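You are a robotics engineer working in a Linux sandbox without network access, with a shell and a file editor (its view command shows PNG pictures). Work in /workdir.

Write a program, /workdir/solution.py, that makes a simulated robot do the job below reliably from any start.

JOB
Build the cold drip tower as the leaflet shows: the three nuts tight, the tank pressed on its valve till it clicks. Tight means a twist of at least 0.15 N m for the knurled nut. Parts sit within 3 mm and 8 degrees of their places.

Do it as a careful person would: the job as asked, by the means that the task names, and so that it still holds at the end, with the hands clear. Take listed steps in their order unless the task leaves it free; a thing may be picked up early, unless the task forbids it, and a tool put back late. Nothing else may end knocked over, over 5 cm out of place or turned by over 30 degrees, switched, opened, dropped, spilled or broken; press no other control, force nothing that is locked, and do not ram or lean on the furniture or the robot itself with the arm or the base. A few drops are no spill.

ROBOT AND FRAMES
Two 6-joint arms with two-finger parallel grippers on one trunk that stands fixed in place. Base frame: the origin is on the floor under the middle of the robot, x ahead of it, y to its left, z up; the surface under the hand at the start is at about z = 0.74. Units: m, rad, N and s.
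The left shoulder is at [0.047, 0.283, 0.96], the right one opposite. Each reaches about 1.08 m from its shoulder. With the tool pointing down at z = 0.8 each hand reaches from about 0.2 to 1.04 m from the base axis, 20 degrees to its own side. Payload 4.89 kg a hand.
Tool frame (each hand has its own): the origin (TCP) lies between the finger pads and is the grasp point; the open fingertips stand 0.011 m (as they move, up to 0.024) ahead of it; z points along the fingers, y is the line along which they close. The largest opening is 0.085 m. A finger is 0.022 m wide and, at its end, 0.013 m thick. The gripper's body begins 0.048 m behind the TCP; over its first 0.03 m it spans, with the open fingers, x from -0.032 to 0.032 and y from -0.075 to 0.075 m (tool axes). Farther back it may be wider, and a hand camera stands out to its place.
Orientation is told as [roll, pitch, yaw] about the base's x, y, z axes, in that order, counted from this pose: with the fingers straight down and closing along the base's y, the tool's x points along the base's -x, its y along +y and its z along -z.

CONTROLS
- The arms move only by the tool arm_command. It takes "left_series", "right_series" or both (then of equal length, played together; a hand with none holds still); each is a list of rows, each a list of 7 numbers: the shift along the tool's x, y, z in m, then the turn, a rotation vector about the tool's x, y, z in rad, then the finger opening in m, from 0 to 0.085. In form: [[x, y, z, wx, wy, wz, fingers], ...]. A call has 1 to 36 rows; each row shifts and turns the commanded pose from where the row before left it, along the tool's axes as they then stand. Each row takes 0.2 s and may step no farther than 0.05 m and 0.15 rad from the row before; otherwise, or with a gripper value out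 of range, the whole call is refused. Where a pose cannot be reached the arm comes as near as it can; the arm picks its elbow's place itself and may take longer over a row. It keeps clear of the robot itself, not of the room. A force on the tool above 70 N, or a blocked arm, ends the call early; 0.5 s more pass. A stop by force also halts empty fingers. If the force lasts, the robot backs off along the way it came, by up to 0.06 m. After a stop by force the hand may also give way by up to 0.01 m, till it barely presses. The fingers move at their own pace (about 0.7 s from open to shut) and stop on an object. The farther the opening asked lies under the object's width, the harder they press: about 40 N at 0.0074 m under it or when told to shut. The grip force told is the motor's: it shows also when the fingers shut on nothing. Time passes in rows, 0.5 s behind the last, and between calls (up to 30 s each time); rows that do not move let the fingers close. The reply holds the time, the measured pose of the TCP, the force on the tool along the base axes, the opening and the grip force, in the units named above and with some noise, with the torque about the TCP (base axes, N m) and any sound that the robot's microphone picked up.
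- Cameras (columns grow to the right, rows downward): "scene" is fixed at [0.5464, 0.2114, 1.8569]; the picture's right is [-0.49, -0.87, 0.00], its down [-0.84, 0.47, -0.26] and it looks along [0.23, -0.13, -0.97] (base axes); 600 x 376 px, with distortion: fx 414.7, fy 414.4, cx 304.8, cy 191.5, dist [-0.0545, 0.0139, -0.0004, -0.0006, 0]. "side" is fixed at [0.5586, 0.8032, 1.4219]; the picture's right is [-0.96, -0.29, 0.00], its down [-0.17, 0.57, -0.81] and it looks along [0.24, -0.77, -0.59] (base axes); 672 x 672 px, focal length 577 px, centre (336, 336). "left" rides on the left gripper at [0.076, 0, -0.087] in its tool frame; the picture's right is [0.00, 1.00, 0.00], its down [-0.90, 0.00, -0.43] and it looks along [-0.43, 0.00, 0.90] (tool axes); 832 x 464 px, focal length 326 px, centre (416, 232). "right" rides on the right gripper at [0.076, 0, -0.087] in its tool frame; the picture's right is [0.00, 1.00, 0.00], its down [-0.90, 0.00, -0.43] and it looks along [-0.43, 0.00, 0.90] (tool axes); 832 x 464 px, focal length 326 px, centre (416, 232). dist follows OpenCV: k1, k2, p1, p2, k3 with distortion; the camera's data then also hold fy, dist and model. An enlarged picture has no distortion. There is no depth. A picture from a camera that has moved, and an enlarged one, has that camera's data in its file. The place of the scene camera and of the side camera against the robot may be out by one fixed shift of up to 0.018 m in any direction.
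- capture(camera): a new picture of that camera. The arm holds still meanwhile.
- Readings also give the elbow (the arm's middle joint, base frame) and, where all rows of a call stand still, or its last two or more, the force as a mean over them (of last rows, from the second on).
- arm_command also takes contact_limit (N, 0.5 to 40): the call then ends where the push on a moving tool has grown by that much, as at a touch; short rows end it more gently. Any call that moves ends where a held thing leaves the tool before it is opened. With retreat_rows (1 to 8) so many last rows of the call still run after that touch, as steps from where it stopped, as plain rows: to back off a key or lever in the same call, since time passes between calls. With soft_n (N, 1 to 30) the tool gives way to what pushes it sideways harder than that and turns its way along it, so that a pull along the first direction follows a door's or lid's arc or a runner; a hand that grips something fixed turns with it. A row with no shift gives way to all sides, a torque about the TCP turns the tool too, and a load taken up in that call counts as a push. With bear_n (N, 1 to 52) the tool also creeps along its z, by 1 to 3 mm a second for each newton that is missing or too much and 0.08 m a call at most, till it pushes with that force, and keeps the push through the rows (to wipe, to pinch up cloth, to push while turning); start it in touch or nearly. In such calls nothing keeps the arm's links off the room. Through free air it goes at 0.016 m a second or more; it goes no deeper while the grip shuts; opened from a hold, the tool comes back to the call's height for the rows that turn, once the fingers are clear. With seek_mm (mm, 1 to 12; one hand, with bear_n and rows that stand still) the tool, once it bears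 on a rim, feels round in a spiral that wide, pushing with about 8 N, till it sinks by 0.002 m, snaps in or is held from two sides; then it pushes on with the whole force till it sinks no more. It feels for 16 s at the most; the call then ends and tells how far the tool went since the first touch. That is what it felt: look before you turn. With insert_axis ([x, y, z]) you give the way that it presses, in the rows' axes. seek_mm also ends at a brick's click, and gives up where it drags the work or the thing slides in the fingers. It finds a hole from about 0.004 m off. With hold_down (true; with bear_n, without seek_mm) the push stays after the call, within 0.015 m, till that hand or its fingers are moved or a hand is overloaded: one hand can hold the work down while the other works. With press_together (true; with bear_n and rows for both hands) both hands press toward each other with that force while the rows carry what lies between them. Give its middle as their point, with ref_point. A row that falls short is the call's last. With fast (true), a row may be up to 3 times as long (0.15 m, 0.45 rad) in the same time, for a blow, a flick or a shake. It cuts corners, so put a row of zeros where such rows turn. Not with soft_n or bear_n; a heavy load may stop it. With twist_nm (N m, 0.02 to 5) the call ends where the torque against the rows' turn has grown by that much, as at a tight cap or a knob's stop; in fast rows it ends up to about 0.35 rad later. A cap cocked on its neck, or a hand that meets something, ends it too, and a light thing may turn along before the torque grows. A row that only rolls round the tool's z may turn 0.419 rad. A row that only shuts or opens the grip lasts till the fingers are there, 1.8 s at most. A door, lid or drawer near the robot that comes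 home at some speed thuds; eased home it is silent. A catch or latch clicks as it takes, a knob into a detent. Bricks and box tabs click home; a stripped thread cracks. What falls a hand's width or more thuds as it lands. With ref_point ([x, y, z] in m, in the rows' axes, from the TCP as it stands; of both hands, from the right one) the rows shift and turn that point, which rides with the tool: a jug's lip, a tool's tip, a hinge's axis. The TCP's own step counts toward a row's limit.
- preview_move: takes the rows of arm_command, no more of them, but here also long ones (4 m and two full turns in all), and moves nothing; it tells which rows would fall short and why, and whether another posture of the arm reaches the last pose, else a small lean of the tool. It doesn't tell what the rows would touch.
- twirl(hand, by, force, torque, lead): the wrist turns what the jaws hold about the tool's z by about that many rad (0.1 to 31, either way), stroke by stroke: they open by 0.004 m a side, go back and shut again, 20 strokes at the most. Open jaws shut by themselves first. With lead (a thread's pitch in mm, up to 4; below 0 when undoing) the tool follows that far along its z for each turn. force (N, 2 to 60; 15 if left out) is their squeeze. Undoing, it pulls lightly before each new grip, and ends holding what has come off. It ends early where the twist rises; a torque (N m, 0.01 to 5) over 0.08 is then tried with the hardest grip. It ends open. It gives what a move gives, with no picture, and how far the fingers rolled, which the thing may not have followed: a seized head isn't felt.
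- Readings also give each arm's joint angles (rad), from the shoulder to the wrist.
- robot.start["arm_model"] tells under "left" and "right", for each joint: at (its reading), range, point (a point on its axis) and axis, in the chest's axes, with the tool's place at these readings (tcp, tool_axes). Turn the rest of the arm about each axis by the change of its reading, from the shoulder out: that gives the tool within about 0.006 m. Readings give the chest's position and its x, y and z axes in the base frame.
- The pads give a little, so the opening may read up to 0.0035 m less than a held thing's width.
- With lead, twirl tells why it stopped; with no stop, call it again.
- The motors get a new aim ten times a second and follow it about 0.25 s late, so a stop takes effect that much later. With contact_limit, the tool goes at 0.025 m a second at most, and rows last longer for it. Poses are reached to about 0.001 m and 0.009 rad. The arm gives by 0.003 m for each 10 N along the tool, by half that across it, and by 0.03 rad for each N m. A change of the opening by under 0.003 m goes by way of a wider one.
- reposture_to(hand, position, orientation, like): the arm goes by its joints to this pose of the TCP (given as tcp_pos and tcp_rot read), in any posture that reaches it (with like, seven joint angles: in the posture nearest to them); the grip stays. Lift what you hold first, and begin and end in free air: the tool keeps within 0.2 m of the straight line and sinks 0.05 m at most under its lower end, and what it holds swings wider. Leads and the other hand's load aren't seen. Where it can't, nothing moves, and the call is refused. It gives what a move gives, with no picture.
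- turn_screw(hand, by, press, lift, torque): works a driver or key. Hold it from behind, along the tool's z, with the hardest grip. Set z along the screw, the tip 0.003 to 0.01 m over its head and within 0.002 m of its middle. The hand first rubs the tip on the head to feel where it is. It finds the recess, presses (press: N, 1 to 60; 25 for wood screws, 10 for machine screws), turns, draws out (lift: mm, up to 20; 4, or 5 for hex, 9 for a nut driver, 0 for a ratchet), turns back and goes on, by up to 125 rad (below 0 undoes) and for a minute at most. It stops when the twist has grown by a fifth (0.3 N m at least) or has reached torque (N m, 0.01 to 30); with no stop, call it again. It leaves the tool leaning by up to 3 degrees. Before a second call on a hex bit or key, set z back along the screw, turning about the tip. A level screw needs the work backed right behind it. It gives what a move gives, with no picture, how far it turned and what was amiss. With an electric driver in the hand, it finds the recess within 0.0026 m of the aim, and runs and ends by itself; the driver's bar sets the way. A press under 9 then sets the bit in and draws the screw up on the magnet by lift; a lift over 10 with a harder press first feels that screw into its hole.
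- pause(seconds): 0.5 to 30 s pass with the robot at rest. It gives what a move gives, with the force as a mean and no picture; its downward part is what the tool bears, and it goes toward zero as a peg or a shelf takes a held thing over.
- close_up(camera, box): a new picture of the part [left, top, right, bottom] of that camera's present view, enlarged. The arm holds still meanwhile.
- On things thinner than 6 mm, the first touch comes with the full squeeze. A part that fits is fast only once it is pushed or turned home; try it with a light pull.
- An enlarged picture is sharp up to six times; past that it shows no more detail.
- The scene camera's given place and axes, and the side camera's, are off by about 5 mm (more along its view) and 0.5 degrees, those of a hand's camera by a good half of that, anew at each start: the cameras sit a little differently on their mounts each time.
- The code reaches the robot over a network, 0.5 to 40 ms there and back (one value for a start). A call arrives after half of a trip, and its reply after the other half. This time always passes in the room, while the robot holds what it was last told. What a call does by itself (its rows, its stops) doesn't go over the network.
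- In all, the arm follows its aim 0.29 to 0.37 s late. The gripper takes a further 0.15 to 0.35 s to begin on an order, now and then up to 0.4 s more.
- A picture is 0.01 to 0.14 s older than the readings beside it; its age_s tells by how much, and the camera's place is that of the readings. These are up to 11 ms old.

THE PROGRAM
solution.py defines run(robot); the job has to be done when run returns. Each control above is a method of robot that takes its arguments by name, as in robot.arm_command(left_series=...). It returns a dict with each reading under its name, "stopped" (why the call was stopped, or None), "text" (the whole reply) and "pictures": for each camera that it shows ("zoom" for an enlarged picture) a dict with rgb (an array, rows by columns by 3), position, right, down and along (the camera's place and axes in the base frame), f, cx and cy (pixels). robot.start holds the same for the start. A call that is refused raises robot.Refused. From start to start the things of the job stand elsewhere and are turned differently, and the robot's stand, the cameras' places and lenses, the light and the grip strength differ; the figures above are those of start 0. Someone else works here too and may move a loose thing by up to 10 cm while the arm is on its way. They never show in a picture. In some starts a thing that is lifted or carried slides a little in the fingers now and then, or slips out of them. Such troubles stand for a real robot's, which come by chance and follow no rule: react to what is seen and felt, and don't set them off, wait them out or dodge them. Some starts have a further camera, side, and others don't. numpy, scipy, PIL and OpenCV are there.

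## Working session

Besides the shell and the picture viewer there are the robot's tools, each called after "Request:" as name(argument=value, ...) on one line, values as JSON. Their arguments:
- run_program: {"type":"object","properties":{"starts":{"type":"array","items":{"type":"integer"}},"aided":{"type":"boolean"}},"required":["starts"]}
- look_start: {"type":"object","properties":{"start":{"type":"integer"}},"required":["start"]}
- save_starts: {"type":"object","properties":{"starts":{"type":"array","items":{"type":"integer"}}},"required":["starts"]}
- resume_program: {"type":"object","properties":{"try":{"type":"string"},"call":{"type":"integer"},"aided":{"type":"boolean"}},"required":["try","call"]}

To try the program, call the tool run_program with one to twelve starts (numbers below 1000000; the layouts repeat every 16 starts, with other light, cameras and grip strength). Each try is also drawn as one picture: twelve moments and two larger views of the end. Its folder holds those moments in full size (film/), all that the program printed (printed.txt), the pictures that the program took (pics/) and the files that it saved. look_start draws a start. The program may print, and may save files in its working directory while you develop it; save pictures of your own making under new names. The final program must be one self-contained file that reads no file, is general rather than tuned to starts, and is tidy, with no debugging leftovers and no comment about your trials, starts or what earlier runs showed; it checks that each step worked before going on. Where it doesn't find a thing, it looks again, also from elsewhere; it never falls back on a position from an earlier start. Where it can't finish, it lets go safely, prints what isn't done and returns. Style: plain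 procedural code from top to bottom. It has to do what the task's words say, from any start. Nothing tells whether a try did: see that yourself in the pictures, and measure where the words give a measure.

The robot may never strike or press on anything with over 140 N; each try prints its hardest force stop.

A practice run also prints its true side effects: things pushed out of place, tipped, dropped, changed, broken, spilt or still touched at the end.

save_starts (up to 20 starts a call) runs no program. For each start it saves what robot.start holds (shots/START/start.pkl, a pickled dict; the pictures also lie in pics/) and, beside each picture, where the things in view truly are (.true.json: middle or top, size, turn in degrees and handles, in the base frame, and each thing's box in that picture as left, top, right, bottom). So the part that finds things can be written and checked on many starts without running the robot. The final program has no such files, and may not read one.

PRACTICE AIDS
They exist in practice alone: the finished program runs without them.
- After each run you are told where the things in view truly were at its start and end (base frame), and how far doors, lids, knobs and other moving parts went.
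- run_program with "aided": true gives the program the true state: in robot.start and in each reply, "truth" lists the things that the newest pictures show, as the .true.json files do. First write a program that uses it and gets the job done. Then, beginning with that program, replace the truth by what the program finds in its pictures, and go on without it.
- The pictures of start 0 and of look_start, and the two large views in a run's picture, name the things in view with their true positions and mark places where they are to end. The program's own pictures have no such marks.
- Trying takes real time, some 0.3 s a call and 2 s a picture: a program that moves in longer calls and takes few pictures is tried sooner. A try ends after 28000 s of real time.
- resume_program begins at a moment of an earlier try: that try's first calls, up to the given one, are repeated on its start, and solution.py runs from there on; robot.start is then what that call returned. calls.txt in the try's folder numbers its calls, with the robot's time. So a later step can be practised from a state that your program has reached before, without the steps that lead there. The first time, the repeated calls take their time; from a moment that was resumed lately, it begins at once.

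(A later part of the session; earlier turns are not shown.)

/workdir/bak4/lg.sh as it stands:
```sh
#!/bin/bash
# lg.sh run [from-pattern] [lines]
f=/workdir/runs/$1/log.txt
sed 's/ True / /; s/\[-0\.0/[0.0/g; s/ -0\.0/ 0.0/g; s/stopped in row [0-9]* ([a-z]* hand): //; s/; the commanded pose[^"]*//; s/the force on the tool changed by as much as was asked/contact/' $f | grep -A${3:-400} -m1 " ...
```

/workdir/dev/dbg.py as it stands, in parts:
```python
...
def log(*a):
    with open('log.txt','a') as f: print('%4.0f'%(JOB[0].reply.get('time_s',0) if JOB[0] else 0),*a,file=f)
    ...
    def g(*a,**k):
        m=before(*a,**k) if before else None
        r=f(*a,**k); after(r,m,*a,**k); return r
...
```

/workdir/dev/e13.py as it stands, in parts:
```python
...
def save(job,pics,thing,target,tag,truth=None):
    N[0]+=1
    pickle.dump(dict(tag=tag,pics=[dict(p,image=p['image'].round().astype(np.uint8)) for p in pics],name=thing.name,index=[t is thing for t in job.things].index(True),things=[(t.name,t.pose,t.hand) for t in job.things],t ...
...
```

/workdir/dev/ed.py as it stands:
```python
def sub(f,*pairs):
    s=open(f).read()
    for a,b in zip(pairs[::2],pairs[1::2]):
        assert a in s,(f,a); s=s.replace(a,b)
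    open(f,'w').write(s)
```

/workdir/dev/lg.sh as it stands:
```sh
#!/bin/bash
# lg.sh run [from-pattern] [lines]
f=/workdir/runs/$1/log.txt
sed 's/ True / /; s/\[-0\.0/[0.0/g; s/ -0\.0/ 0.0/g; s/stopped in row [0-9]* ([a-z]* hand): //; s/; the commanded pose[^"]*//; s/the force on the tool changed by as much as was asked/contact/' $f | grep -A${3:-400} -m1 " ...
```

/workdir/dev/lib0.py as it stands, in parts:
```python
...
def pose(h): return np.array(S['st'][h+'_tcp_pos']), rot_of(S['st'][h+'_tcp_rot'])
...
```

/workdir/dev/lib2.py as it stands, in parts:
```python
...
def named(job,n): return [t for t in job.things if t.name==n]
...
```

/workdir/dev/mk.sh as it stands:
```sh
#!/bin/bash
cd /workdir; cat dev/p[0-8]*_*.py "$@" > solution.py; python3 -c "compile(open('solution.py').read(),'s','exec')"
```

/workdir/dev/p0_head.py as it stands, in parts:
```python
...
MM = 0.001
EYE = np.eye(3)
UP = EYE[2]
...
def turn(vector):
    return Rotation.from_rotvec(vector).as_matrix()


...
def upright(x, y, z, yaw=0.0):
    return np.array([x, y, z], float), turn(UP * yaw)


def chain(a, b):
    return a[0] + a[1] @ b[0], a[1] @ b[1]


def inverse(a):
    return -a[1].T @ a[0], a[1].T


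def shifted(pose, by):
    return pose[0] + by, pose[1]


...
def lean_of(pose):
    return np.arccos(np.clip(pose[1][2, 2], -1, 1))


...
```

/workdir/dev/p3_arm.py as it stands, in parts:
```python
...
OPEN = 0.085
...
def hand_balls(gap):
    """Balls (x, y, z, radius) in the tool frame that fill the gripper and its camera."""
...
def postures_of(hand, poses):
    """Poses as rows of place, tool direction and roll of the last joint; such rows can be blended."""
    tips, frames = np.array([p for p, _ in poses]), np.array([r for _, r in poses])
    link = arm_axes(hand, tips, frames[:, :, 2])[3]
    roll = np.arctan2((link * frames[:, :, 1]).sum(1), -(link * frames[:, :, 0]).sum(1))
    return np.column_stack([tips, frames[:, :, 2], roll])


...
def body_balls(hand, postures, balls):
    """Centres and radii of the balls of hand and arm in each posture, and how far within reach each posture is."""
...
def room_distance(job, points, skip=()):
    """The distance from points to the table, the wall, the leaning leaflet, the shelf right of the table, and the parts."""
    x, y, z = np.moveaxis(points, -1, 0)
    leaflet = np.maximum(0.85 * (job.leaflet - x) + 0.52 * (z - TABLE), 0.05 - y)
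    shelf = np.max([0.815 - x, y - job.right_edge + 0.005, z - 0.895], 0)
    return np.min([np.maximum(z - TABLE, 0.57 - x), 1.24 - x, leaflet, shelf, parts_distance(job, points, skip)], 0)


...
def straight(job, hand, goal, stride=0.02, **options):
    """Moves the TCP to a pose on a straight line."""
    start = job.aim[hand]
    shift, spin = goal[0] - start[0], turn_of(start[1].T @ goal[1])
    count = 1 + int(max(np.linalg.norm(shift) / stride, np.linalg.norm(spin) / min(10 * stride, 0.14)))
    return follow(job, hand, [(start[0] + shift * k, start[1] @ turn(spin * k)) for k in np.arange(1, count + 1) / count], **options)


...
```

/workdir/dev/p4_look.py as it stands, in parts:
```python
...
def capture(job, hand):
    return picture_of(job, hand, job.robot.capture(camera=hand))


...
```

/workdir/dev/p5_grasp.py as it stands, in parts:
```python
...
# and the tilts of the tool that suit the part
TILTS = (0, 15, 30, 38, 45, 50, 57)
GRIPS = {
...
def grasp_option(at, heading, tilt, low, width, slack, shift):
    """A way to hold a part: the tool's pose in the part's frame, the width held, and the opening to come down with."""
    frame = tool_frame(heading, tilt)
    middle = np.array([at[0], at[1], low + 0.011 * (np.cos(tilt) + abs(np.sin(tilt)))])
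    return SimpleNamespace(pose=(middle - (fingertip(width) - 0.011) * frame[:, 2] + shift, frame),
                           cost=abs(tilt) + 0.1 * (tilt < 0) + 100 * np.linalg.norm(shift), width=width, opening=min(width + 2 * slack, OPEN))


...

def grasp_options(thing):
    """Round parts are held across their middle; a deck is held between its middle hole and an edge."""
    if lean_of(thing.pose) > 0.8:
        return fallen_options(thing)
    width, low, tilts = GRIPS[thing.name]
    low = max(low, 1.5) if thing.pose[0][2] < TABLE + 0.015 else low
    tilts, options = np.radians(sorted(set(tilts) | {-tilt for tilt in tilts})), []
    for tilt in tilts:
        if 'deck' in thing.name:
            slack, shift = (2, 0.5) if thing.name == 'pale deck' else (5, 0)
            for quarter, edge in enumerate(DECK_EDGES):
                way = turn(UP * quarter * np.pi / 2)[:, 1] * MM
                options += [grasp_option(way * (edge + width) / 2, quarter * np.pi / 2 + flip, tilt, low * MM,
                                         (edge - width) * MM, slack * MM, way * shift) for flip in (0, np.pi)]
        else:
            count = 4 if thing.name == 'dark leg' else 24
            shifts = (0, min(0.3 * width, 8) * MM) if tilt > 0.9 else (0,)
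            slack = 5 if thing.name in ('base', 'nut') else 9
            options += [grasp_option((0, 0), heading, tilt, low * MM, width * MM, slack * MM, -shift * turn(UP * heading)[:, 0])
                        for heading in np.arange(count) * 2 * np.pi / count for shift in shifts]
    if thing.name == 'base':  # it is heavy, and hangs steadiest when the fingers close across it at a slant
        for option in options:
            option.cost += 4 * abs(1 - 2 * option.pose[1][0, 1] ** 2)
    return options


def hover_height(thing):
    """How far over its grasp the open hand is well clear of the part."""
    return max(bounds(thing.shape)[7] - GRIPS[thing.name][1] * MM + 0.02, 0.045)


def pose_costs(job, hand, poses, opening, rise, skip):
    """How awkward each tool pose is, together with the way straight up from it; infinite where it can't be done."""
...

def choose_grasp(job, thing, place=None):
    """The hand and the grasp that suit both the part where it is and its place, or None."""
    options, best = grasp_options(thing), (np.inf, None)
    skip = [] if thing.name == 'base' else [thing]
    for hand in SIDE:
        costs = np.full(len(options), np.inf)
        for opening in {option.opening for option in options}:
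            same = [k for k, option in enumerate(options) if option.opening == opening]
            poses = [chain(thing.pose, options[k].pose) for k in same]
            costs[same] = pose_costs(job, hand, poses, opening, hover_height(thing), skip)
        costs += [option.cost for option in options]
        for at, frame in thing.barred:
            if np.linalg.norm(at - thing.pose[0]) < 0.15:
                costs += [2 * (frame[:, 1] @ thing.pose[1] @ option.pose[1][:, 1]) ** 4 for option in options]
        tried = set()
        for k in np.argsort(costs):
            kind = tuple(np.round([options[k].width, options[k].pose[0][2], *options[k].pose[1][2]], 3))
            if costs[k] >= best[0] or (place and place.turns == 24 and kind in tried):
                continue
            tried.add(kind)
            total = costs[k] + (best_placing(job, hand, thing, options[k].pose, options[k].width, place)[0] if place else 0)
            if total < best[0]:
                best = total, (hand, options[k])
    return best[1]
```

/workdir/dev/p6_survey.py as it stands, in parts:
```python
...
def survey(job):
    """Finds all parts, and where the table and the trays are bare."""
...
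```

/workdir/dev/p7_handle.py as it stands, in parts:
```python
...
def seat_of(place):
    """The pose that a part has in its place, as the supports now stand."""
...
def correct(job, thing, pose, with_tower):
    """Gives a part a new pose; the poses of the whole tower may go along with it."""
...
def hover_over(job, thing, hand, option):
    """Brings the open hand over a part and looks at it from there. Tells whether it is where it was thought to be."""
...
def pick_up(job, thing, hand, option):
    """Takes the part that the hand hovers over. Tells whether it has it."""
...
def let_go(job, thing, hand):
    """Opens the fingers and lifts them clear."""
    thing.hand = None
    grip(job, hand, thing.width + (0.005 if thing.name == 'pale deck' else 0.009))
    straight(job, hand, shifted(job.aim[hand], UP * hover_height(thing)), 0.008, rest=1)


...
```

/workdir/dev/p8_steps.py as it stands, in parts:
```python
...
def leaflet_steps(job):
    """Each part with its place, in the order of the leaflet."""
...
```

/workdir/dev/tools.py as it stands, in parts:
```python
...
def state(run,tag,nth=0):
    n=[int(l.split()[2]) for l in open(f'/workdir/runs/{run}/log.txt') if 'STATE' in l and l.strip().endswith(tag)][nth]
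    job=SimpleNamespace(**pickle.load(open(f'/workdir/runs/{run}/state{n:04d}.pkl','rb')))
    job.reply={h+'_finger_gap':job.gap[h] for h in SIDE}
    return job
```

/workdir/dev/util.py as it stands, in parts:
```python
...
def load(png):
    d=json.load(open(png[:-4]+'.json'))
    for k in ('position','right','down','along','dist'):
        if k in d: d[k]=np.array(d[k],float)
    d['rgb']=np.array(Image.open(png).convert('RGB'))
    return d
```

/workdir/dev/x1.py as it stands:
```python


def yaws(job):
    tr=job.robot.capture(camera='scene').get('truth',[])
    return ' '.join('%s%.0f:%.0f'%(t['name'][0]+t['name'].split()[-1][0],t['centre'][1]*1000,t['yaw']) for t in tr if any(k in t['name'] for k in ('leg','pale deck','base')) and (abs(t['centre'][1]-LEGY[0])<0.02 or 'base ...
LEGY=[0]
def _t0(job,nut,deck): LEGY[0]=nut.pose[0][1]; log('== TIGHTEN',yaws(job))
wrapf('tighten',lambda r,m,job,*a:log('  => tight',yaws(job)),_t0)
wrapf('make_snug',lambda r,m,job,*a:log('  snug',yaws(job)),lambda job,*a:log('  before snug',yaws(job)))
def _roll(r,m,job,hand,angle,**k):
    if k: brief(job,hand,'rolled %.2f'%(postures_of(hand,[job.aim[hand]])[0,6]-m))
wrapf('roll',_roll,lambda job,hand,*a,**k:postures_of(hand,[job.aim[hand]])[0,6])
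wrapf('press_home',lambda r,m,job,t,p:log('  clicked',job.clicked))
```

```bash
cd /workdir; dev/lg.sh 030_start197 "MOVE base" 16 150; cat > dev/t31.py <<'EOF'
exec(open('/workdir/dev/tools.py').read())
job=state('029_start188','carafe'); job.right_edge=-0.8
c=named(job,'carafe')[0]
hand,o=choose_grasp(job,c)
cen,rad,spare=body_balls(hand,postures_of(hand,[chain(c.pose,o.pose)]),hand_balls(OPEN))
x,y,z=cen[0].T
d=np.max([0.815-x,y+0.585,z-0.895],0)-rad
for k in np.argsort(d)[:5]: print(k-len(rad),cen[0,k].round(3),rad[k],d[k].round(4))
print(spare)
EOF
python3 dev/t31.py; ls runs/029_start189/ | head -20; ls runs/029_start189/pics | wc -l; ls pics | head -30; ls shots/12/pics
```

```text
  27 == MOVE base [820.8 38.0 740.4] y75.9 l0.6 to [772.0 68.0 740.0] y-90.0 l0.0
  54   hover b88 b90 d [0.2 -0.3 0.0] l0.2 TRUE[0.1 1.6 -0.4] y76 l0
  68   pick left tilt 0 w70  gap 0.0673 17.7
  77   meas1 H88 moved [-1.3 0.6 -3.3] seat moved [0.0 0.0 0.0] off [-2.2 -0.2 12.5] y0.6 l8.1 TRUE[1.7 -1.1 -15.5] y-89 l8
  79     ! left ['the held thing left the tool
  79     ! travel failed left [768.0 71.4 794.7] the held thing left the tool
 119   look_again base b96 b86 b90 b90 [770.3 69.6 739.7] y-89.9 l0.1
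 129   hover b90 b91 d [-0.4 -0.2 0.0] l0.1 TRUE[0.6 0.5 0.3] y-90 l0
 141   pick right tilt 0 w70  gap 0.0677 18.1
 142   meas2 H89 moved [-0.3 -0.4 0.6] seat moved [0.0 0.0 0.0] off [-1.9 -1.2 14.3] y0.1 l0.3 TRUE[0.4 1.2 -1.3] y-90 l0
 151   lower [-1.1 0.0 0.3] from [-0.2 -0.1 2.9] F [-0.2, 0.5, -8.4] stop
 154   meas3 b89 moved [-0.9 -0.3 0.3] seat moved [0.0 0.0 0.0] off [-0.9 -0.3 0.3] y-0.1 l0.3 TRUE[0.4 1.3 -0.3] y-90 l0
 154   => base [771.1 67.7 740.3] y-90.1 l0.3 seat [-0.9 -0.3 0.3]
 154   STATE 77 carafe
 154 == MOVE carafe [801.4 -273.2 745.7] y-0.1 l0.6 to [771.2 67.8 760.3] y-90.1 l0.0
 158   hover c88 c86 d [-0.8 0.6 0.0] l0.2 TRUE[0.4 0.6 -0.7] y42 l0
 169   pick right tilt 0 w58  gap 0.0563 21.1
-10 [ 0.835 -0.574  0.888] 0.06 -0.0494
-9 [ 0.839 -0.55   0.888] 0.07 -0.0347
-8 [ 0.787 -0.541  0.907] 0.07 -0.0261
-11 [ 0.845 -0.516  0.888] 0.06 0.0088
-7 [ 0.735 -0.532  0.926] 0.07 0.01
[0.02005022]
calls.txt
film.png
log.txt
printed.txt
rec001.pkl
rec002.pkl
solution.py
state0017.pkl
state0064.pkl
state0120.pkl
state0136.pkl
state0152.pkl
state0168.pkl
state0184.pkl
state0200.pkl
state0216.pkl
state0318.pkl
state0414.pkl
state0518.pkl
state0562.pkl
0
leaflet.png
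m1.png
m2.png
scenes0.png
scenes1.png
000_left.json
000_left.png
000_left.true.json
000_right.json
000_right.png
000_right.true.json
000_scene.json
000_scene.png
000_scene.true.json
000_side.json
000_side.png
000_side.true.jsonls: cannot access 'runs/029_start189/pics': No such file or directory
```

```bash
cd /workdir; python3 - <<'EOF'
from PIL import Image
import json,numpy as np,cv2
ims=[]
for s in (12,13,0,4):
    im=Image.open(f'shots/{s}/pics/000_scene.png').convert('RGB'); d=json.load(open(f'shots/{s}/pics/000_scene.json'))
    a=np.array(im.resize((900,564)))
    R=np.array([d['right'],d['down'],d['along']]); 
    def pr(P):
        l=R@(np.array(P)-d['position']); x=l[:2]/l[2]; r2=x@x; k=d['dist']; x=x*(1+k[0]*r2+k[1]*r2*r2)
        return tuple(int(v*1.5) for v in (x[0]*d['f']+d['cx'],x[1]*d['fy']+d['cy']))
    for y in (-0.485,-0.535,-0.585):
        cv2.line(a,pr([0.6,y,0.74]),pr([1.2,y,0.74]),(255,0,0),1)
    for x in (0.815,): cv2.line(a,pr([x,-0.5,0.895]),pr([x,-0.8,0.895]),(0,255,0),1)
    cv2.putText(a,str(s),(10,30),0,1,(255,255,0),2)
    ims.append(a[:,300:])
Image.fromarray(np.vstack([np.hstack(ims[:2]),np.hstack(ims[2:])])).save('pics/m1.png')
EOF
```

```text
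(no output)
```

View /workdir/pics/m1.png

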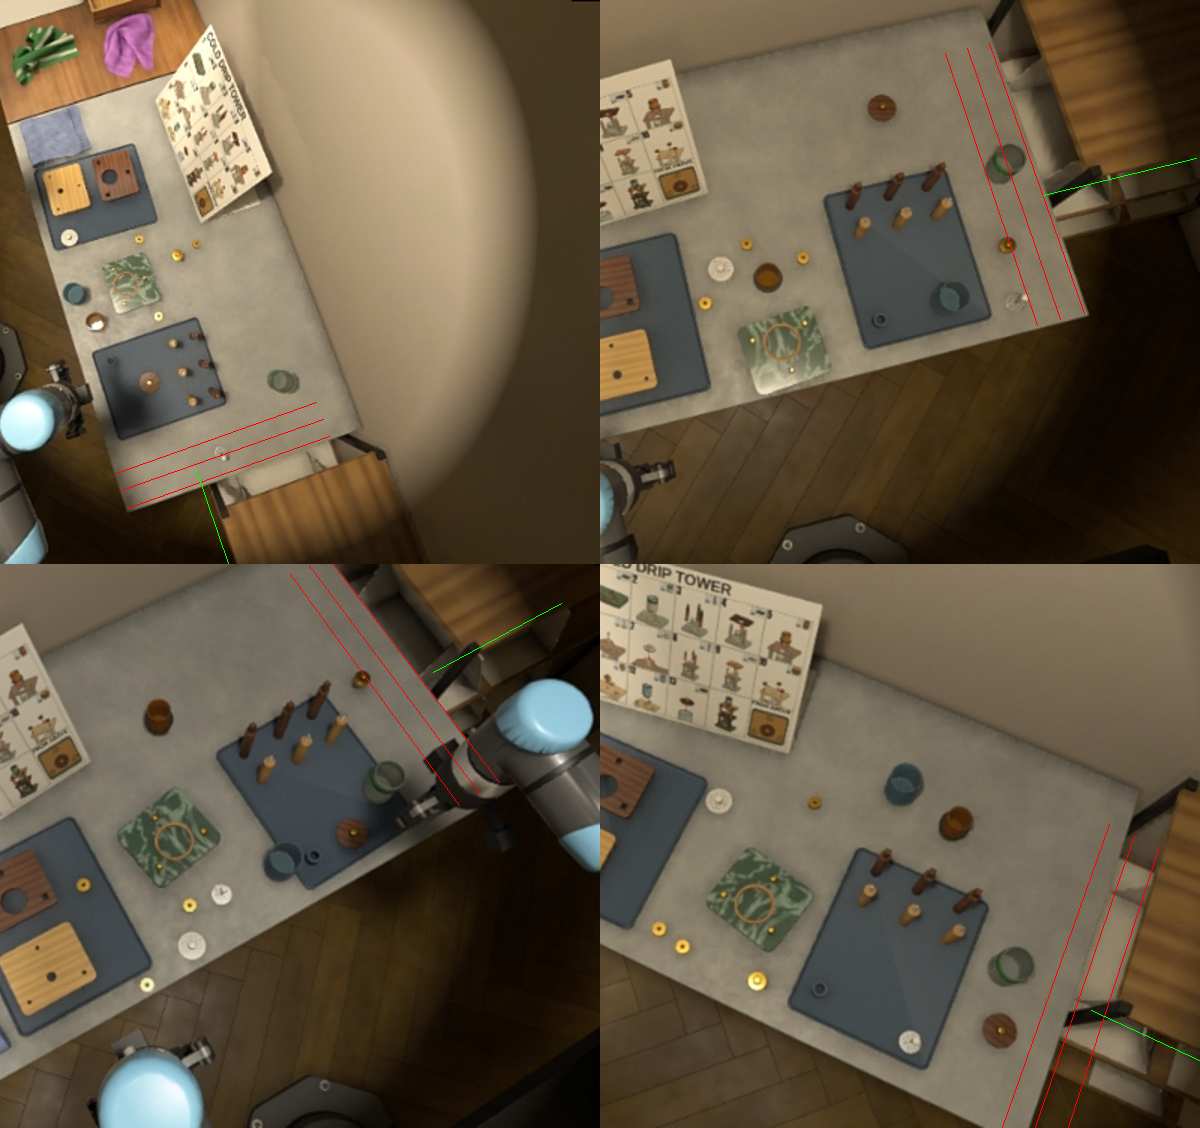

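```bash
cd /workdir; python3 - <<'EOF'
from PIL import Image
import json,numpy as np,cv2
guess={12:(350,345),13:(523,117),0:(527,56),4:(552,301)}
ims=[]
for s,(u,v) in guess.items():
    a=np.array(Image.open(f'shots/{s}/pics/000_scene.png').convert('RGB'))
    a=np.pad(a,((40,40),(40,40),(0,0)))[v:v+80,u:u+80]
    a=cv2.resize((255*(a/255.)**0.55).astype(np.uint8),None,fx=6,fy=6,interpolation=cv2.INTER_CUBIC)
    cv2.drawMarker(a,(240,240),(255,0,0),cv2.MARKER_CROSS,10); ims.append(a)
Image.fromarray(np.vstack([np.hstack(ims[:2]),np.hstack(ims[2:])])).save('pics/m1.png')
EOF
```

```text
(no output)
```

View /workdir/pics/m1.png

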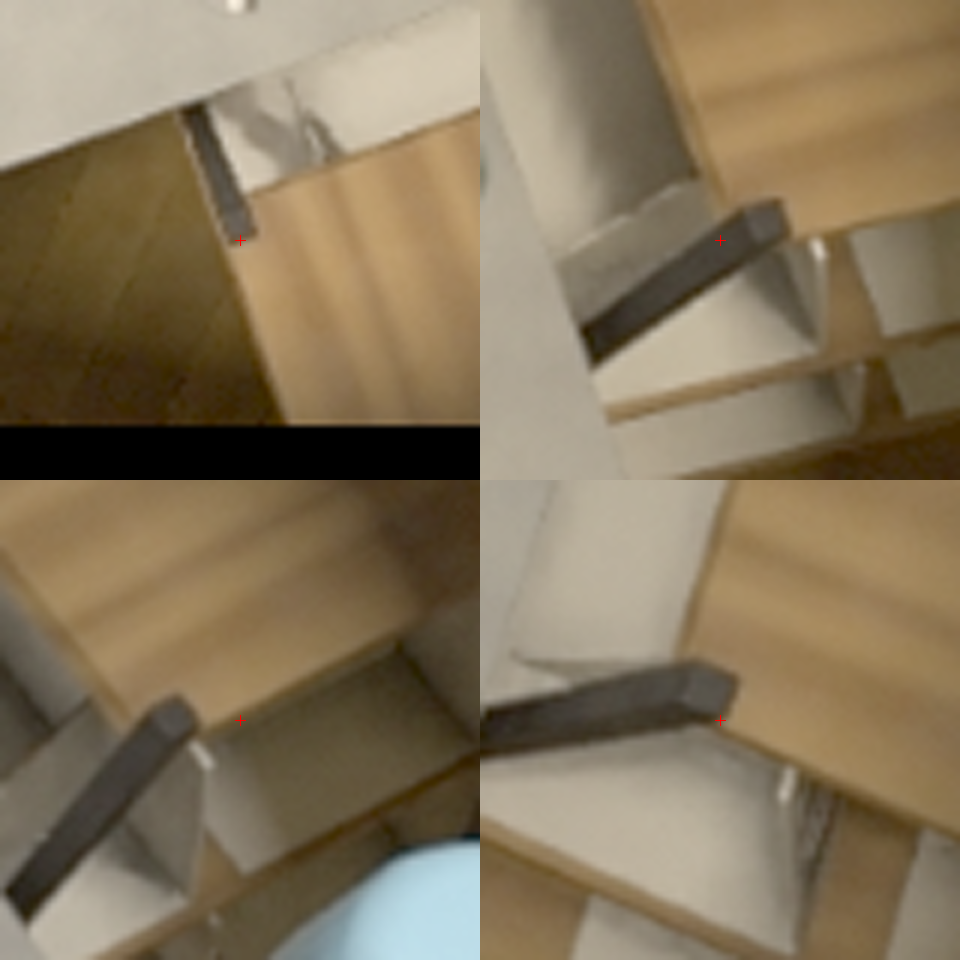

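```bash
cd /workdir; python3 - <<'EOF'
import json,numpy as np,cv2
guess={12:(350,345,237,222,0),13:(523,117,286,222,0),0:(527,56,177,238,0),4:(552,301,232,207,0.05)}
A=0;b=0;L=[]
for s,(u,v,a,c,dy) in guess.items():
    d=json.load(open(f'shots/{s}/pics/000_scene.json')); R=np.array([d['right'],d['down'],d['along']])
    p=np.array([[[u+(a-240)/6,v+(c-240)/6]]]); x=cv2.undistortPoints(p,np.array([[d['f'],0,d['cx']],[0,d['fy'],d['cy']],[0,0,1]]),np.array(d['dist']))[0,0]
    r=R.T@[*x,1]; r/=np.linalg.norm(r); o=np.array(d['position'])-[0,dy,0]; M=np.eye(3)-np.outer(r,r); A=A+M; b=b+M@o; L.append((o,r,M))
    print(s,[(o+r*(z-o[2])/r[2]).round(3)[:2] for z in (0.85,0.9)])
P=np.linalg.solve(A,b); print(P,[np.linalg.norm(M@(P-o)).round(4) for o,r,M in L])
EOF
grep -m6 "force on the tool passed" runs/029_start189/log.txt | cut -c1-130; grep -h -B3 -m1 "force on the tool passed" runs/029_start189/log.txt | cut -c1-150; grep "elbow\|joint" runs/029_start188/calls.txt | head -2; sed -n 60,66p runs/029_start188/calls.txt | cut -c1-200
```

```text
12 [array([ 0.848, -0.636]), array([ 0.846, -0.615])]
13 [array([ 0.847, -0.639]), array([ 0.835, -0.606])]
0 [array([ 0.833, -0.635]), array([ 0.818, -0.593])]
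4 [array([ 0.856, -0.617]), array([ 0.841, -0.596])]
[ 0.84203323 -0.62085246  0.8688968 ] [np.float64(0.0086), np.float64(0.0046), np.float64(0.0143), np.float64(0.0143)]
 194     ! right ['stopped in row 4 (right hand): the force on the tool passed its limit at 73 N (the readings are from after the 
 194     ! travel failed right [883.9 -622.1 851.5] stopped in row 4 (right hand): the force on the tool passed its limit at 73 N 
 219     ! right ['stopped in row 3 (right hand): the force on the tool passed its limit at 84 N (the readings are from after the 
 219     ! travel failed right [863.0 -633.3 842.1] stopped in row 3 (right hand): the force on the tool passed its limit at 84 N 
 220     ! right ['stopped in row 4 (right hand): the force on the tool passed its limit at 99 N (the readings are from after the 
 220     ! travel failed right [894.8 -640.0 842.1] stopped in row 4 (right hand): the force on the tool passed its limit at 99 N 
 152     ! travel failed right [688.5 -16.0 848.0] stopped in row 8 (right hand): the held thing left the tool; the commanded pose is now the measured
 191     ! travel failed right [867.7 -620.4 851.5] None
 193     ! travel failed right [852.2 -615.4 851.5] None
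 194     ! right ['stopped in row 4 (right hand): the force on the tool passed its limit at 73 N (the readings are from after the stop); the commanded
60 137.6 s arm_command
61 138.7 s arm_command
62 139.8 s arm_command
63 139.8 s close_up
64 139.9 s close_up
65 141.6 s arm_command
66 142.6 s arm_command
```

```bash
cd /workdir; cat > dev/t31.py <<'EOF'
exec(open('/workdir/dev/tools.py').read())
job=state('029_start188','carafe'); job.right_edge=-0.8
c=named(job,'carafe')[0]
for tilt in (30,34,38,41,45,50,57):
  for hd in range(-30,31,5):
    o=grasp_option((0,0),np.radians(hd),np.radians(tilt),48*MM,57.5*MM,9*MM,0)
    p=chain(upright(*c.pose[0]),o.pose)
    cost=pose_costs(job,'right',[p],o.opening,hover_height(c),[c])[0]
    cen,rad,spare=body_balls('right',postures_of('right',[p]),hand_balls(OPEN))
    x,y,z=cen[0].T
    q=np.array([0.828-x,y+0.608,z-0.873]); d=np.linalg.norm(np.maximum(q,0),axis=0)-rad
    if cost<np.inf: print(tilt,hd,'cost %.2f spare %.3f shelf cheb %.3f eucl %.3f'%(cost,spare[0],(q.max(0)-rad).min(),d.min()))
EOF
python3 dev/t31.py
```

```text
41 -10 cost 1.54 spare 0.002 shelf cheb 0.046 eucl 0.059
41 -5 cost 1.42 spare 0.005 shelf cheb 0.033 eucl 0.048
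41 0 cost 1.19 spare 0.007 shelf cheb 0.020 eucl 0.037
41 5 cost 0.95 spare 0.007 shelf cheb 0.007 eucl 0.027
41 10 cost 0.84 spare 0.006 shelf cheb -0.004 eucl 0.019
41 15 cost 0.90 spare 0.005 shelf cheb -0.003 eucl 0.012
45 10 cost 0.84 spare 0.014 shelf cheb -0.008 eucl 0.005
45 15 cost 0.69 spare 0.012 shelf cheb -0.019 eucl -0.004
45 20 cost 0.79 spare 0.009 shelf cheb -0.019 eucl -0.010
45 25 cost 0.92 spare 0.005 shelf cheb -0.025 eucl -0.013
50 10 cost 1.04 spare 0.021 shelf cheb -0.011 eucl -0.008
50 15 cost 0.55 spare 0.019 shelf cheb -0.025 eucl -0.021
50 20 cost 0.60 spare 0.015 shelf cheb -0.039 eucl -0.031
50 25 cost 0.73 spare 0.011 shelf cheb -0.038 eucl -0.036
50 30 cost 0.90 spare 0.005 shelf cheb -0.044 eucl -0.038
57 15 cost 0.48 spare 0.023 shelf cheb -0.031 eucl -0.031
57 20 cost 0.47 spare 0.020 shelf cheb -0.046 eucl -0.046
57 25 cost 0.62 spare 0.015 shelf cheb -0.061 eucl -0.060
57 30 cost 0.80 spare 0.009 shelf cheb -0.065 eucl -0.061
```

```bash
cd /workdir/dev; python3 - <<'EOF'
from ed import sub
sub('p3_arm.py',
'''    shelf = np.max([0.815 - x, y - job.right_edge + 0.005, z - 0.895], 0)
''','''    shelf = np.linalg.norm(np.maximum([0.828 - x, y - job.right_edge + 0.025, z - 0.875], 0), axis=0)
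''')
sub('p5_grasp.py',
'TILTS = (0, 15, 30, 38, 45, 50, 57)','TILTS = (0, 15, 30, 38, 42, 46, 50, 57)',
'''def grasp_options(thing):
    """Round parts are held across their middle; a deck is held between its middle hole and an edge."""''',
'''def grasp_options(thing, headings):
    """Round parts are held across their middle, from so many headings; a deck is held between its middle hole and an edge."""''',
"count = 4 if thing.name == 'dark leg' else 24","count = 4 if thing.name == 'dark leg' else headings",
'''def choose_grasp(job, thing, place=None):
    """The hand and the grasp that suit both the part where it is and its place, or None."""
    options, best = grasp_options(thing), (np.inf, None)
''','''def best_grasp(job, thing, place, options):
    best = np.inf, None
''',
'''                best = total, (hand, options[k])
    return best[1]
''','''                best = total, (hand, options[k])
    return best[1]


def choose_grasp(job, thing, place=None):
    """The hand and the grasp that suit both the part where it is and its place, or None."""
    return best_grasp(job, thing, place, grasp_options(thing, 24)) or best_grasp(job, thing, place, grasp_options(thing, 72))
''')
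EOF
cat > x2.py <<'EOF'


def build(job):
    survey(job); base=job.things[0]
    for hd in (22.5,45,27,36,30,22.5,45):
        opts=[grasp_option((0,0),np.radians(s*hd+f),0,20*MM,70.5*MM,5*MM,0) for s in (1,-1) for f in (0,180)]
        ch=best_grasp(job,base,None,opts)
        if not ch: log('HD',hd,'none'); continue
        hand,o=ch
        if not hover_over(job,base,hand,o): continue
        rest=base.pose
        if not pick_up(job,base,hand,o): log('HD',hd,'pick failed'); continue
        out=[]
        for k in range(2):
            job.robot.capture(camera=hand); t=[t for t in job.robot.capture(camera='scene')['truth'] if 'base' in t['name']]
            out.append(t[0]['tilt'] if t else None)
            a=job.aim[hand]; straight(job,hand,shifted(a,UP*0.06),0.03); straight(job,hand,a,0.03,rest=2)
        log('HD',hd,'force',job.reply[hand+'_finger_force'],'gap',job.reply[hand+'_finger_gap'],'tilts',out)
        straight(job,hand,shifted(job.aim[hand],-UP*0.04),0.003,contact_limit=9)
        let_go(job,base,hand); base.pose=rest
EOF
cd /workdir; cat > dev/t31.py <<'EOF'
exec(open('/workdir/dev/tools.py').read())
job=state('030_start204','carafe'); job.right_edge=-0.58
c=named(job,'carafe')[0]; p=c.pose
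for dx in (-0.006,0,0.006,0.012):
  for dy in (-0.004,0.004):
    c.pose=shifted(p,np.array([dx,dy,0])); g=choose_grasp(job,c,leaflet_steps(job)[0][1].__class__(**dict(vars(leaflet_steps(job)[0][1]),pose=seat_of(leaflet_steps(job)[0][1]))))
    print(dx,dy,g and (g[0],np.degrees(lean_of((0,-g[1].pose[1]))).round(),chain(c.pose,g[1].pose)[1][:,2].round(2)))
EOF
python3 dev/t31.py; dev/mk.sh dev/dbg.py dev/x2.py
```

```text
-0.006 -0.004 ('right', np.float64(38.0), array([ 0.63,  0.01, -0.78]))
-0.006 0.004 ('right', np.float64(38.0), array([ 0.63,  0.01, -0.78]))
0 -0.004 ('right', np.float64(38.0), array([ 0.63,  0.01, -0.78]))
0 0.004 ('right', np.float64(38.0), array([ 0.63,  0.01, -0.78]))
0.006 -0.004 ('right', np.float64(42.0), array([ 0.68,  0.01, -0.73]))
0.006 0.004 ('right', np.float64(42.0), array([ 0.68,  0.06, -0.73]))
0.012 -0.004 None
0.012 0.004 None
```

Request:
run_program(starts=[197,204,205], aided=true)

```text
start 197: the program ran to its end; ended at 229 s after 153 calls; force stops 0; side effects: none; picture: runs/031_start197/film.png
truly, at the start (base frame, m): tower base middle [0.806, 0.043, 0.757], turned 76.0 degrees; dark leg middle [0.928, -0.185, 0.807], turned -90.0 degrees; pale leg middle [0.866, -0.185, 0.798], turned -90.0 degrees; dark leg middle [0.928, -0.265, 0.807], turned -90.0 degrees; pale leg middle [0.866, -0.265, 0.798], turned -90.0 degrees; dark leg middle [0.928, -0.345, 0.807], turned -90.0 degrees; pale leg middle [0.866, -0.345, 0.798], turned -90.0 degrees; dark deck middle [0.872, 0.324, 0.766], turned -91.0 degrees; pale deck middle [0.722, 0.328, 0.766], turned -91.0 degrees; coffee carafe middle [0.801, -0.272, 0.783], turned 42.0 degrees; filter cup middle [1.046, -0.247, 0.773], turned -84.0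 degrees; filter sieve middle [0.895, -0.098, 0.767], turned -61.0 degrees; shower plate middle [0.668, 0.066, 0.751], turned -137.0 degrees; drip valve middle [0.642, -0.019, 0.761], turned 23.0 degrees; tank lid middle [0.703, -0.319, 0.756], turned -16.0 degrees; knurled nut middle [0.989, 0.026, 0.748], turned -112.0 degrees
truly, at the end (base frame, m): tower base middle [0.81, 0.038, 0.757], turned 77.0 degrees; dark leg middle [0.928, -0.185, 0.807], turned -90.0 degrees; pale leg middle [0.866, -0.185, 0.798], turned -90.0 degrees; dark leg middle [0.928, -0.265, 0.807], turned -90.0 degrees; pale leg middle [0.866, -0.265, 0.798], turned -90.0 degrees; dark leg middle [0.928, -0.345, 0.807], turned -90.0 degrees; pale leg middle [0.866, -0.345, 0.798], turned -90.0 degrees; dark deck middle [0.872, 0.324, 0.766], turned -91.0 degrees; pale deck middle [0.722, 0.328, 0.766], turned -91.0 degrees; coffee carafe middle [0.801, -0.272, 0.783], turned 42.0 degrees; filter cup middle [1.046, -0.247, 0.773], turned -84.0 degrees; filter sieve middle [0.895, -0.098, 0.767], turned -61.0 degrees; shower plate middle [0.668, 0.066, 0.751], turned -137.0 degrees; drip valve middle [0.642, -0.019, 0.761], turned 23.0 degrees; tank lid middle [0.703, -0.319, 0.756], turned -16.0 degrees; knurled nut middle [0.989, 0.026, 0.748], turned -112.0 degrees

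start 204: the program ran to its end; ended at 250 s after 148 calls; force stops 0; side effects: none; picture: runs/031_start204/film.png
truly, at the start (base frame, m): tower base middle [0.811, 0.015, 0.757], turned -90.0 degrees; dark leg middle [0.928, -0.185, 0.807], turned -90.0 degrees; pale leg middle [0.866, -0.185, 0.798], turned -90.0 degrees; dark leg middle [0.928, -0.265, 0.807], turned -90.0 degrees; pale leg middle [0.866, -0.265, 0.798], turned -90.0 degrees; dark leg middle [0.928, -0.345, 0.807], turned -90.0 degrees; pale leg middle [0.866, -0.345, 0.798], turned -90.0 degrees; dark deck middle [0.866, 0.333, 0.766], turned -92.0 degrees; pale deck middle [0.716, 0.338, 0.766], turned -92.0 degrees; coffee carafe middle [1.115, -0.379, 0.778], turned -117.0 degrees; filter cup middle [0.682, -0.061, 0.773], turned -37.0 degrees; filter sieve middle [0.897, -0.516, 0.767], turned -74.0 degrees; shower plate middle [0.68, 0.201, 0.756], turned -61.0 degrees; drip valve middle [0.962, 0.047, 0.761], turned -73.0 degrees; tank lid middle [0.772, -0.268, 0.756], turned -160.0 degrees; knurled nut middle [1.027, 0.065, 0.748], turned 31.0 degrees
truly, at the end (base frame, m): tower base middle [0.809, 0.0, 0.757], turned -97.0 degrees; dark leg middle [0.928, -0.185, 0.807], turned -90.0 degrees; pale leg middle [0.866, -0.185, 0.798], turned -90.0 degrees; dark leg middle [0.928, -0.265, 0.807], turned -90.0 degrees; pale leg middle [0.866, -0.265, 0.798], turned -90.0 degrees; dark leg middle [0.928, -0.345, 0.807], turned -90.0 degrees; pale leg middle [0.866, -0.345, 0.798], turned -90.0 degrees; dark deck middle [0.866, 0.333, 0.766], turned -92.0 degrees; pale deck middle [0.716, 0.338, 0.766], turned -92.0 degrees; coffee carafe middle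 [1.115, -0.379, 0.778], turned -117.0 degrees; filter cup middle [0.682, -0.061, 0.773], turned -37.0 degrees; filter sieve middle [0.897, -0.516, 0.767], turned -74.0 degrees; shower plate middle [0.68, 0.201, 0.756], turned -61.0 degrees; drip valve middle [0.962, 0.047, 0.761], turned -73.0 degrees; tank lid middle [0.772, -0.268, 0.756], turned -160.0 degrees; knurled nut middle [1.027, 0.065, 0.748], turned 31.0 degrees

start 205: the program ran to its end; ended at 290 s after 182 calls; force stops 0; side effects: none; picture: runs/031_start205/film.png
truly, at the start (base frame, m): tower base middle [0.679, 0.014, 0.757], turned 95.0 degrees; dark leg middle [0.928, -0.185, 0.807], turned -90.0 degrees; pale leg middle [0.866, -0.185, 0.798], turned -90.0 degrees; dark leg middle [0.928, -0.265, 0.807], turned -90.0 degrees; pale leg middle [0.866, -0.265, 0.798], turned -90.0 degrees; dark leg middle [0.928, -0.345, 0.807], turned -90.0 degrees; pale leg middle [0.866, -0.345, 0.798], turned -90.0 degrees; dark deck middle [0.875, 0.33, 0.766], turned -90.0 degrees; pale deck middle [0.725, 0.33, 0.766], turned -90.0 degrees; coffee carafe middle [0.929, -0.502, 0.778], turned 19.0 degrees; filter cup middle [0.819, 0.012, 0.773], turned 162.0 degrees; filter sieve middle [0.661, -0.449, 0.767], turned -167.0 degrees; shower plate middle [0.863, 0.095, 0.751], turned -89.0 degrees; drip valve middle [0.77, -0.458, 0.761], turned 161.0 degrees; tank lid middle [1.115, -0.306, 0.751], turned -101.0 degrees; knurled nut middle [0.845, -0.066, 0.748], turned 113.0 degrees
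truly, at the end (base frame, m): tower base middle [0.685, 0.016, 0.757], turned 96.0 degrees; dark leg middle [0.928, -0.185, 0.807], turned -90.0 degrees; pale leg middle [0.866, -0.185, 0.798], turned -90.0 degrees; dark leg middle [0.928, -0.265, 0.807], turned -90.0 degrees; pale leg middle [0.866, -0.265, 0.798], turned -90.0 degrees; dark leg middle [0.928, -0.345, 0.807], turned -90.0 degrees; pale leg middle [0.866, -0.345, 0.798], turned -90.0 degrees; dark deck middle [0.875, 0.33, 0.766], turned -90.0 degrees; pale deck middle [0.725, 0.33, 0.766], turned -90.0 degrees; coffee carafe middle [0.929, -0.502, 0.778], turned 19.0 degrees; filter cup middle [0.819, 0.012, 0.773], turned 162.0 degrees; filter sieve middle [0.661, -0.449, 0.767], turned -167.0 degrees; shower plate middle [0.863, 0.095, 0.751], turned -89.0 degrees; drip valve middle [0.77, -0.458, 0.761], turned 161.0 degrees; tank lid middle [1.115, -0.306, 0.751], turned -101.0 degrees; knurled nut middle [0.845, -0.066, 0.748], turned 113.0 degrees
```

```bash
cd /workdir; grep -h "HD\|left the" runs/031_*/log.txt | cut -c1-120
```

```text
  73 HD 22.5 force 21.8 gap 0.069 tilts [2, 2]
  97 HD 45 force 19.7 gap 0.0674 tilts [0, 0]
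 126 HD 27 force 21.6 gap 0.07 tilts [8, 8]
 146     ! left ['stopped in row 9 (left hand): the held thing left the tool; the commanded pose is now the measured one
 148 HD 36 pick failed
 165 HD 30 force 21.6 gap 0.0703 tilts [4, 4]
 189 HD 22.5 force 20.3 gap 0.0692 tilts [2, 2]
 219 HD 45 force 19.6 gap 0.0676 tilts [0, 1]
 114     ! right ['stopped in row 8 (right hand): the held thing left the tool; the commanded pose is now the measured o
 117 HD 22.5 pick failed
 134 HD 45 force 20.5 gap 0.0676 tilts [0, 0]
 160 HD 27 force 20.7 gap 0.0697 tilts [11, 12]
 180     ! right ['stopped in row 9 (right hand): the held thing left the tool; the commanded pose is now the measured o
 182 HD 36 pick failed
 198 HD 30 force 20.6 gap 0.0701 tilts [11, 12]
 219     ! right ['stopped in row 8 (right hand): the held thing left the tool; the commanded pose is now the measured o
 222 HD 22.5 pick failed
 240 HD 45 force 21.0 gap 0.0676 tilts [2, 2]
 124 HD 22.5 force 26.9 gap 0.069 tilts [3, 4]
 153 HD 45 force 25.3 gap 0.0677 tilts [0, 1]
 178 HD 27 force 27.6 gap 0.0699 tilts [9, 10]
 203 HD 36 force 26.4 gap 0.0695 tilts [9, 11]
 230 HD 30 force 27.4 gap 0.07 tilts [11, 11]
 256 HD 22.5 force 25.4 gap 0.069 tilts [7, 9]
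 281 HD 45 force 25.0 gap 0.0676 tilts [0, 1]
```

```bash
cd /workdir; python3 - <<'EOF'
exec(open('/workdir/dev/tools.py').read())
job=state('029_start176','lid'); r=np.random.default_rng(0); d=named(job,'pale deck')[0]; leg=named(job,'pale leg')[0]
rel=chain(inverse(d.pose),leg.pose)[0]
for k in range(500):
    p=(d.pose[0]+r.normal(size=3)*1e-4,turn(r.normal(size=3)*1e-3)@d.pose[1]); correct(job,d,p,True)
print(max(np.abs(t.pose[1]@t.pose[1].T-EYE).max() for t in job.things),np.abs(d.pose[0]-p[0]).max(),np.abs(chain(inverse(d.pose),leg.pose)[0]-rel).max())
EOF
dev/mk.sh dev/dbg.py dev/x1.py
```

```text
4.729550084903167e-14 0.0 1.9984014443252818e-15
```

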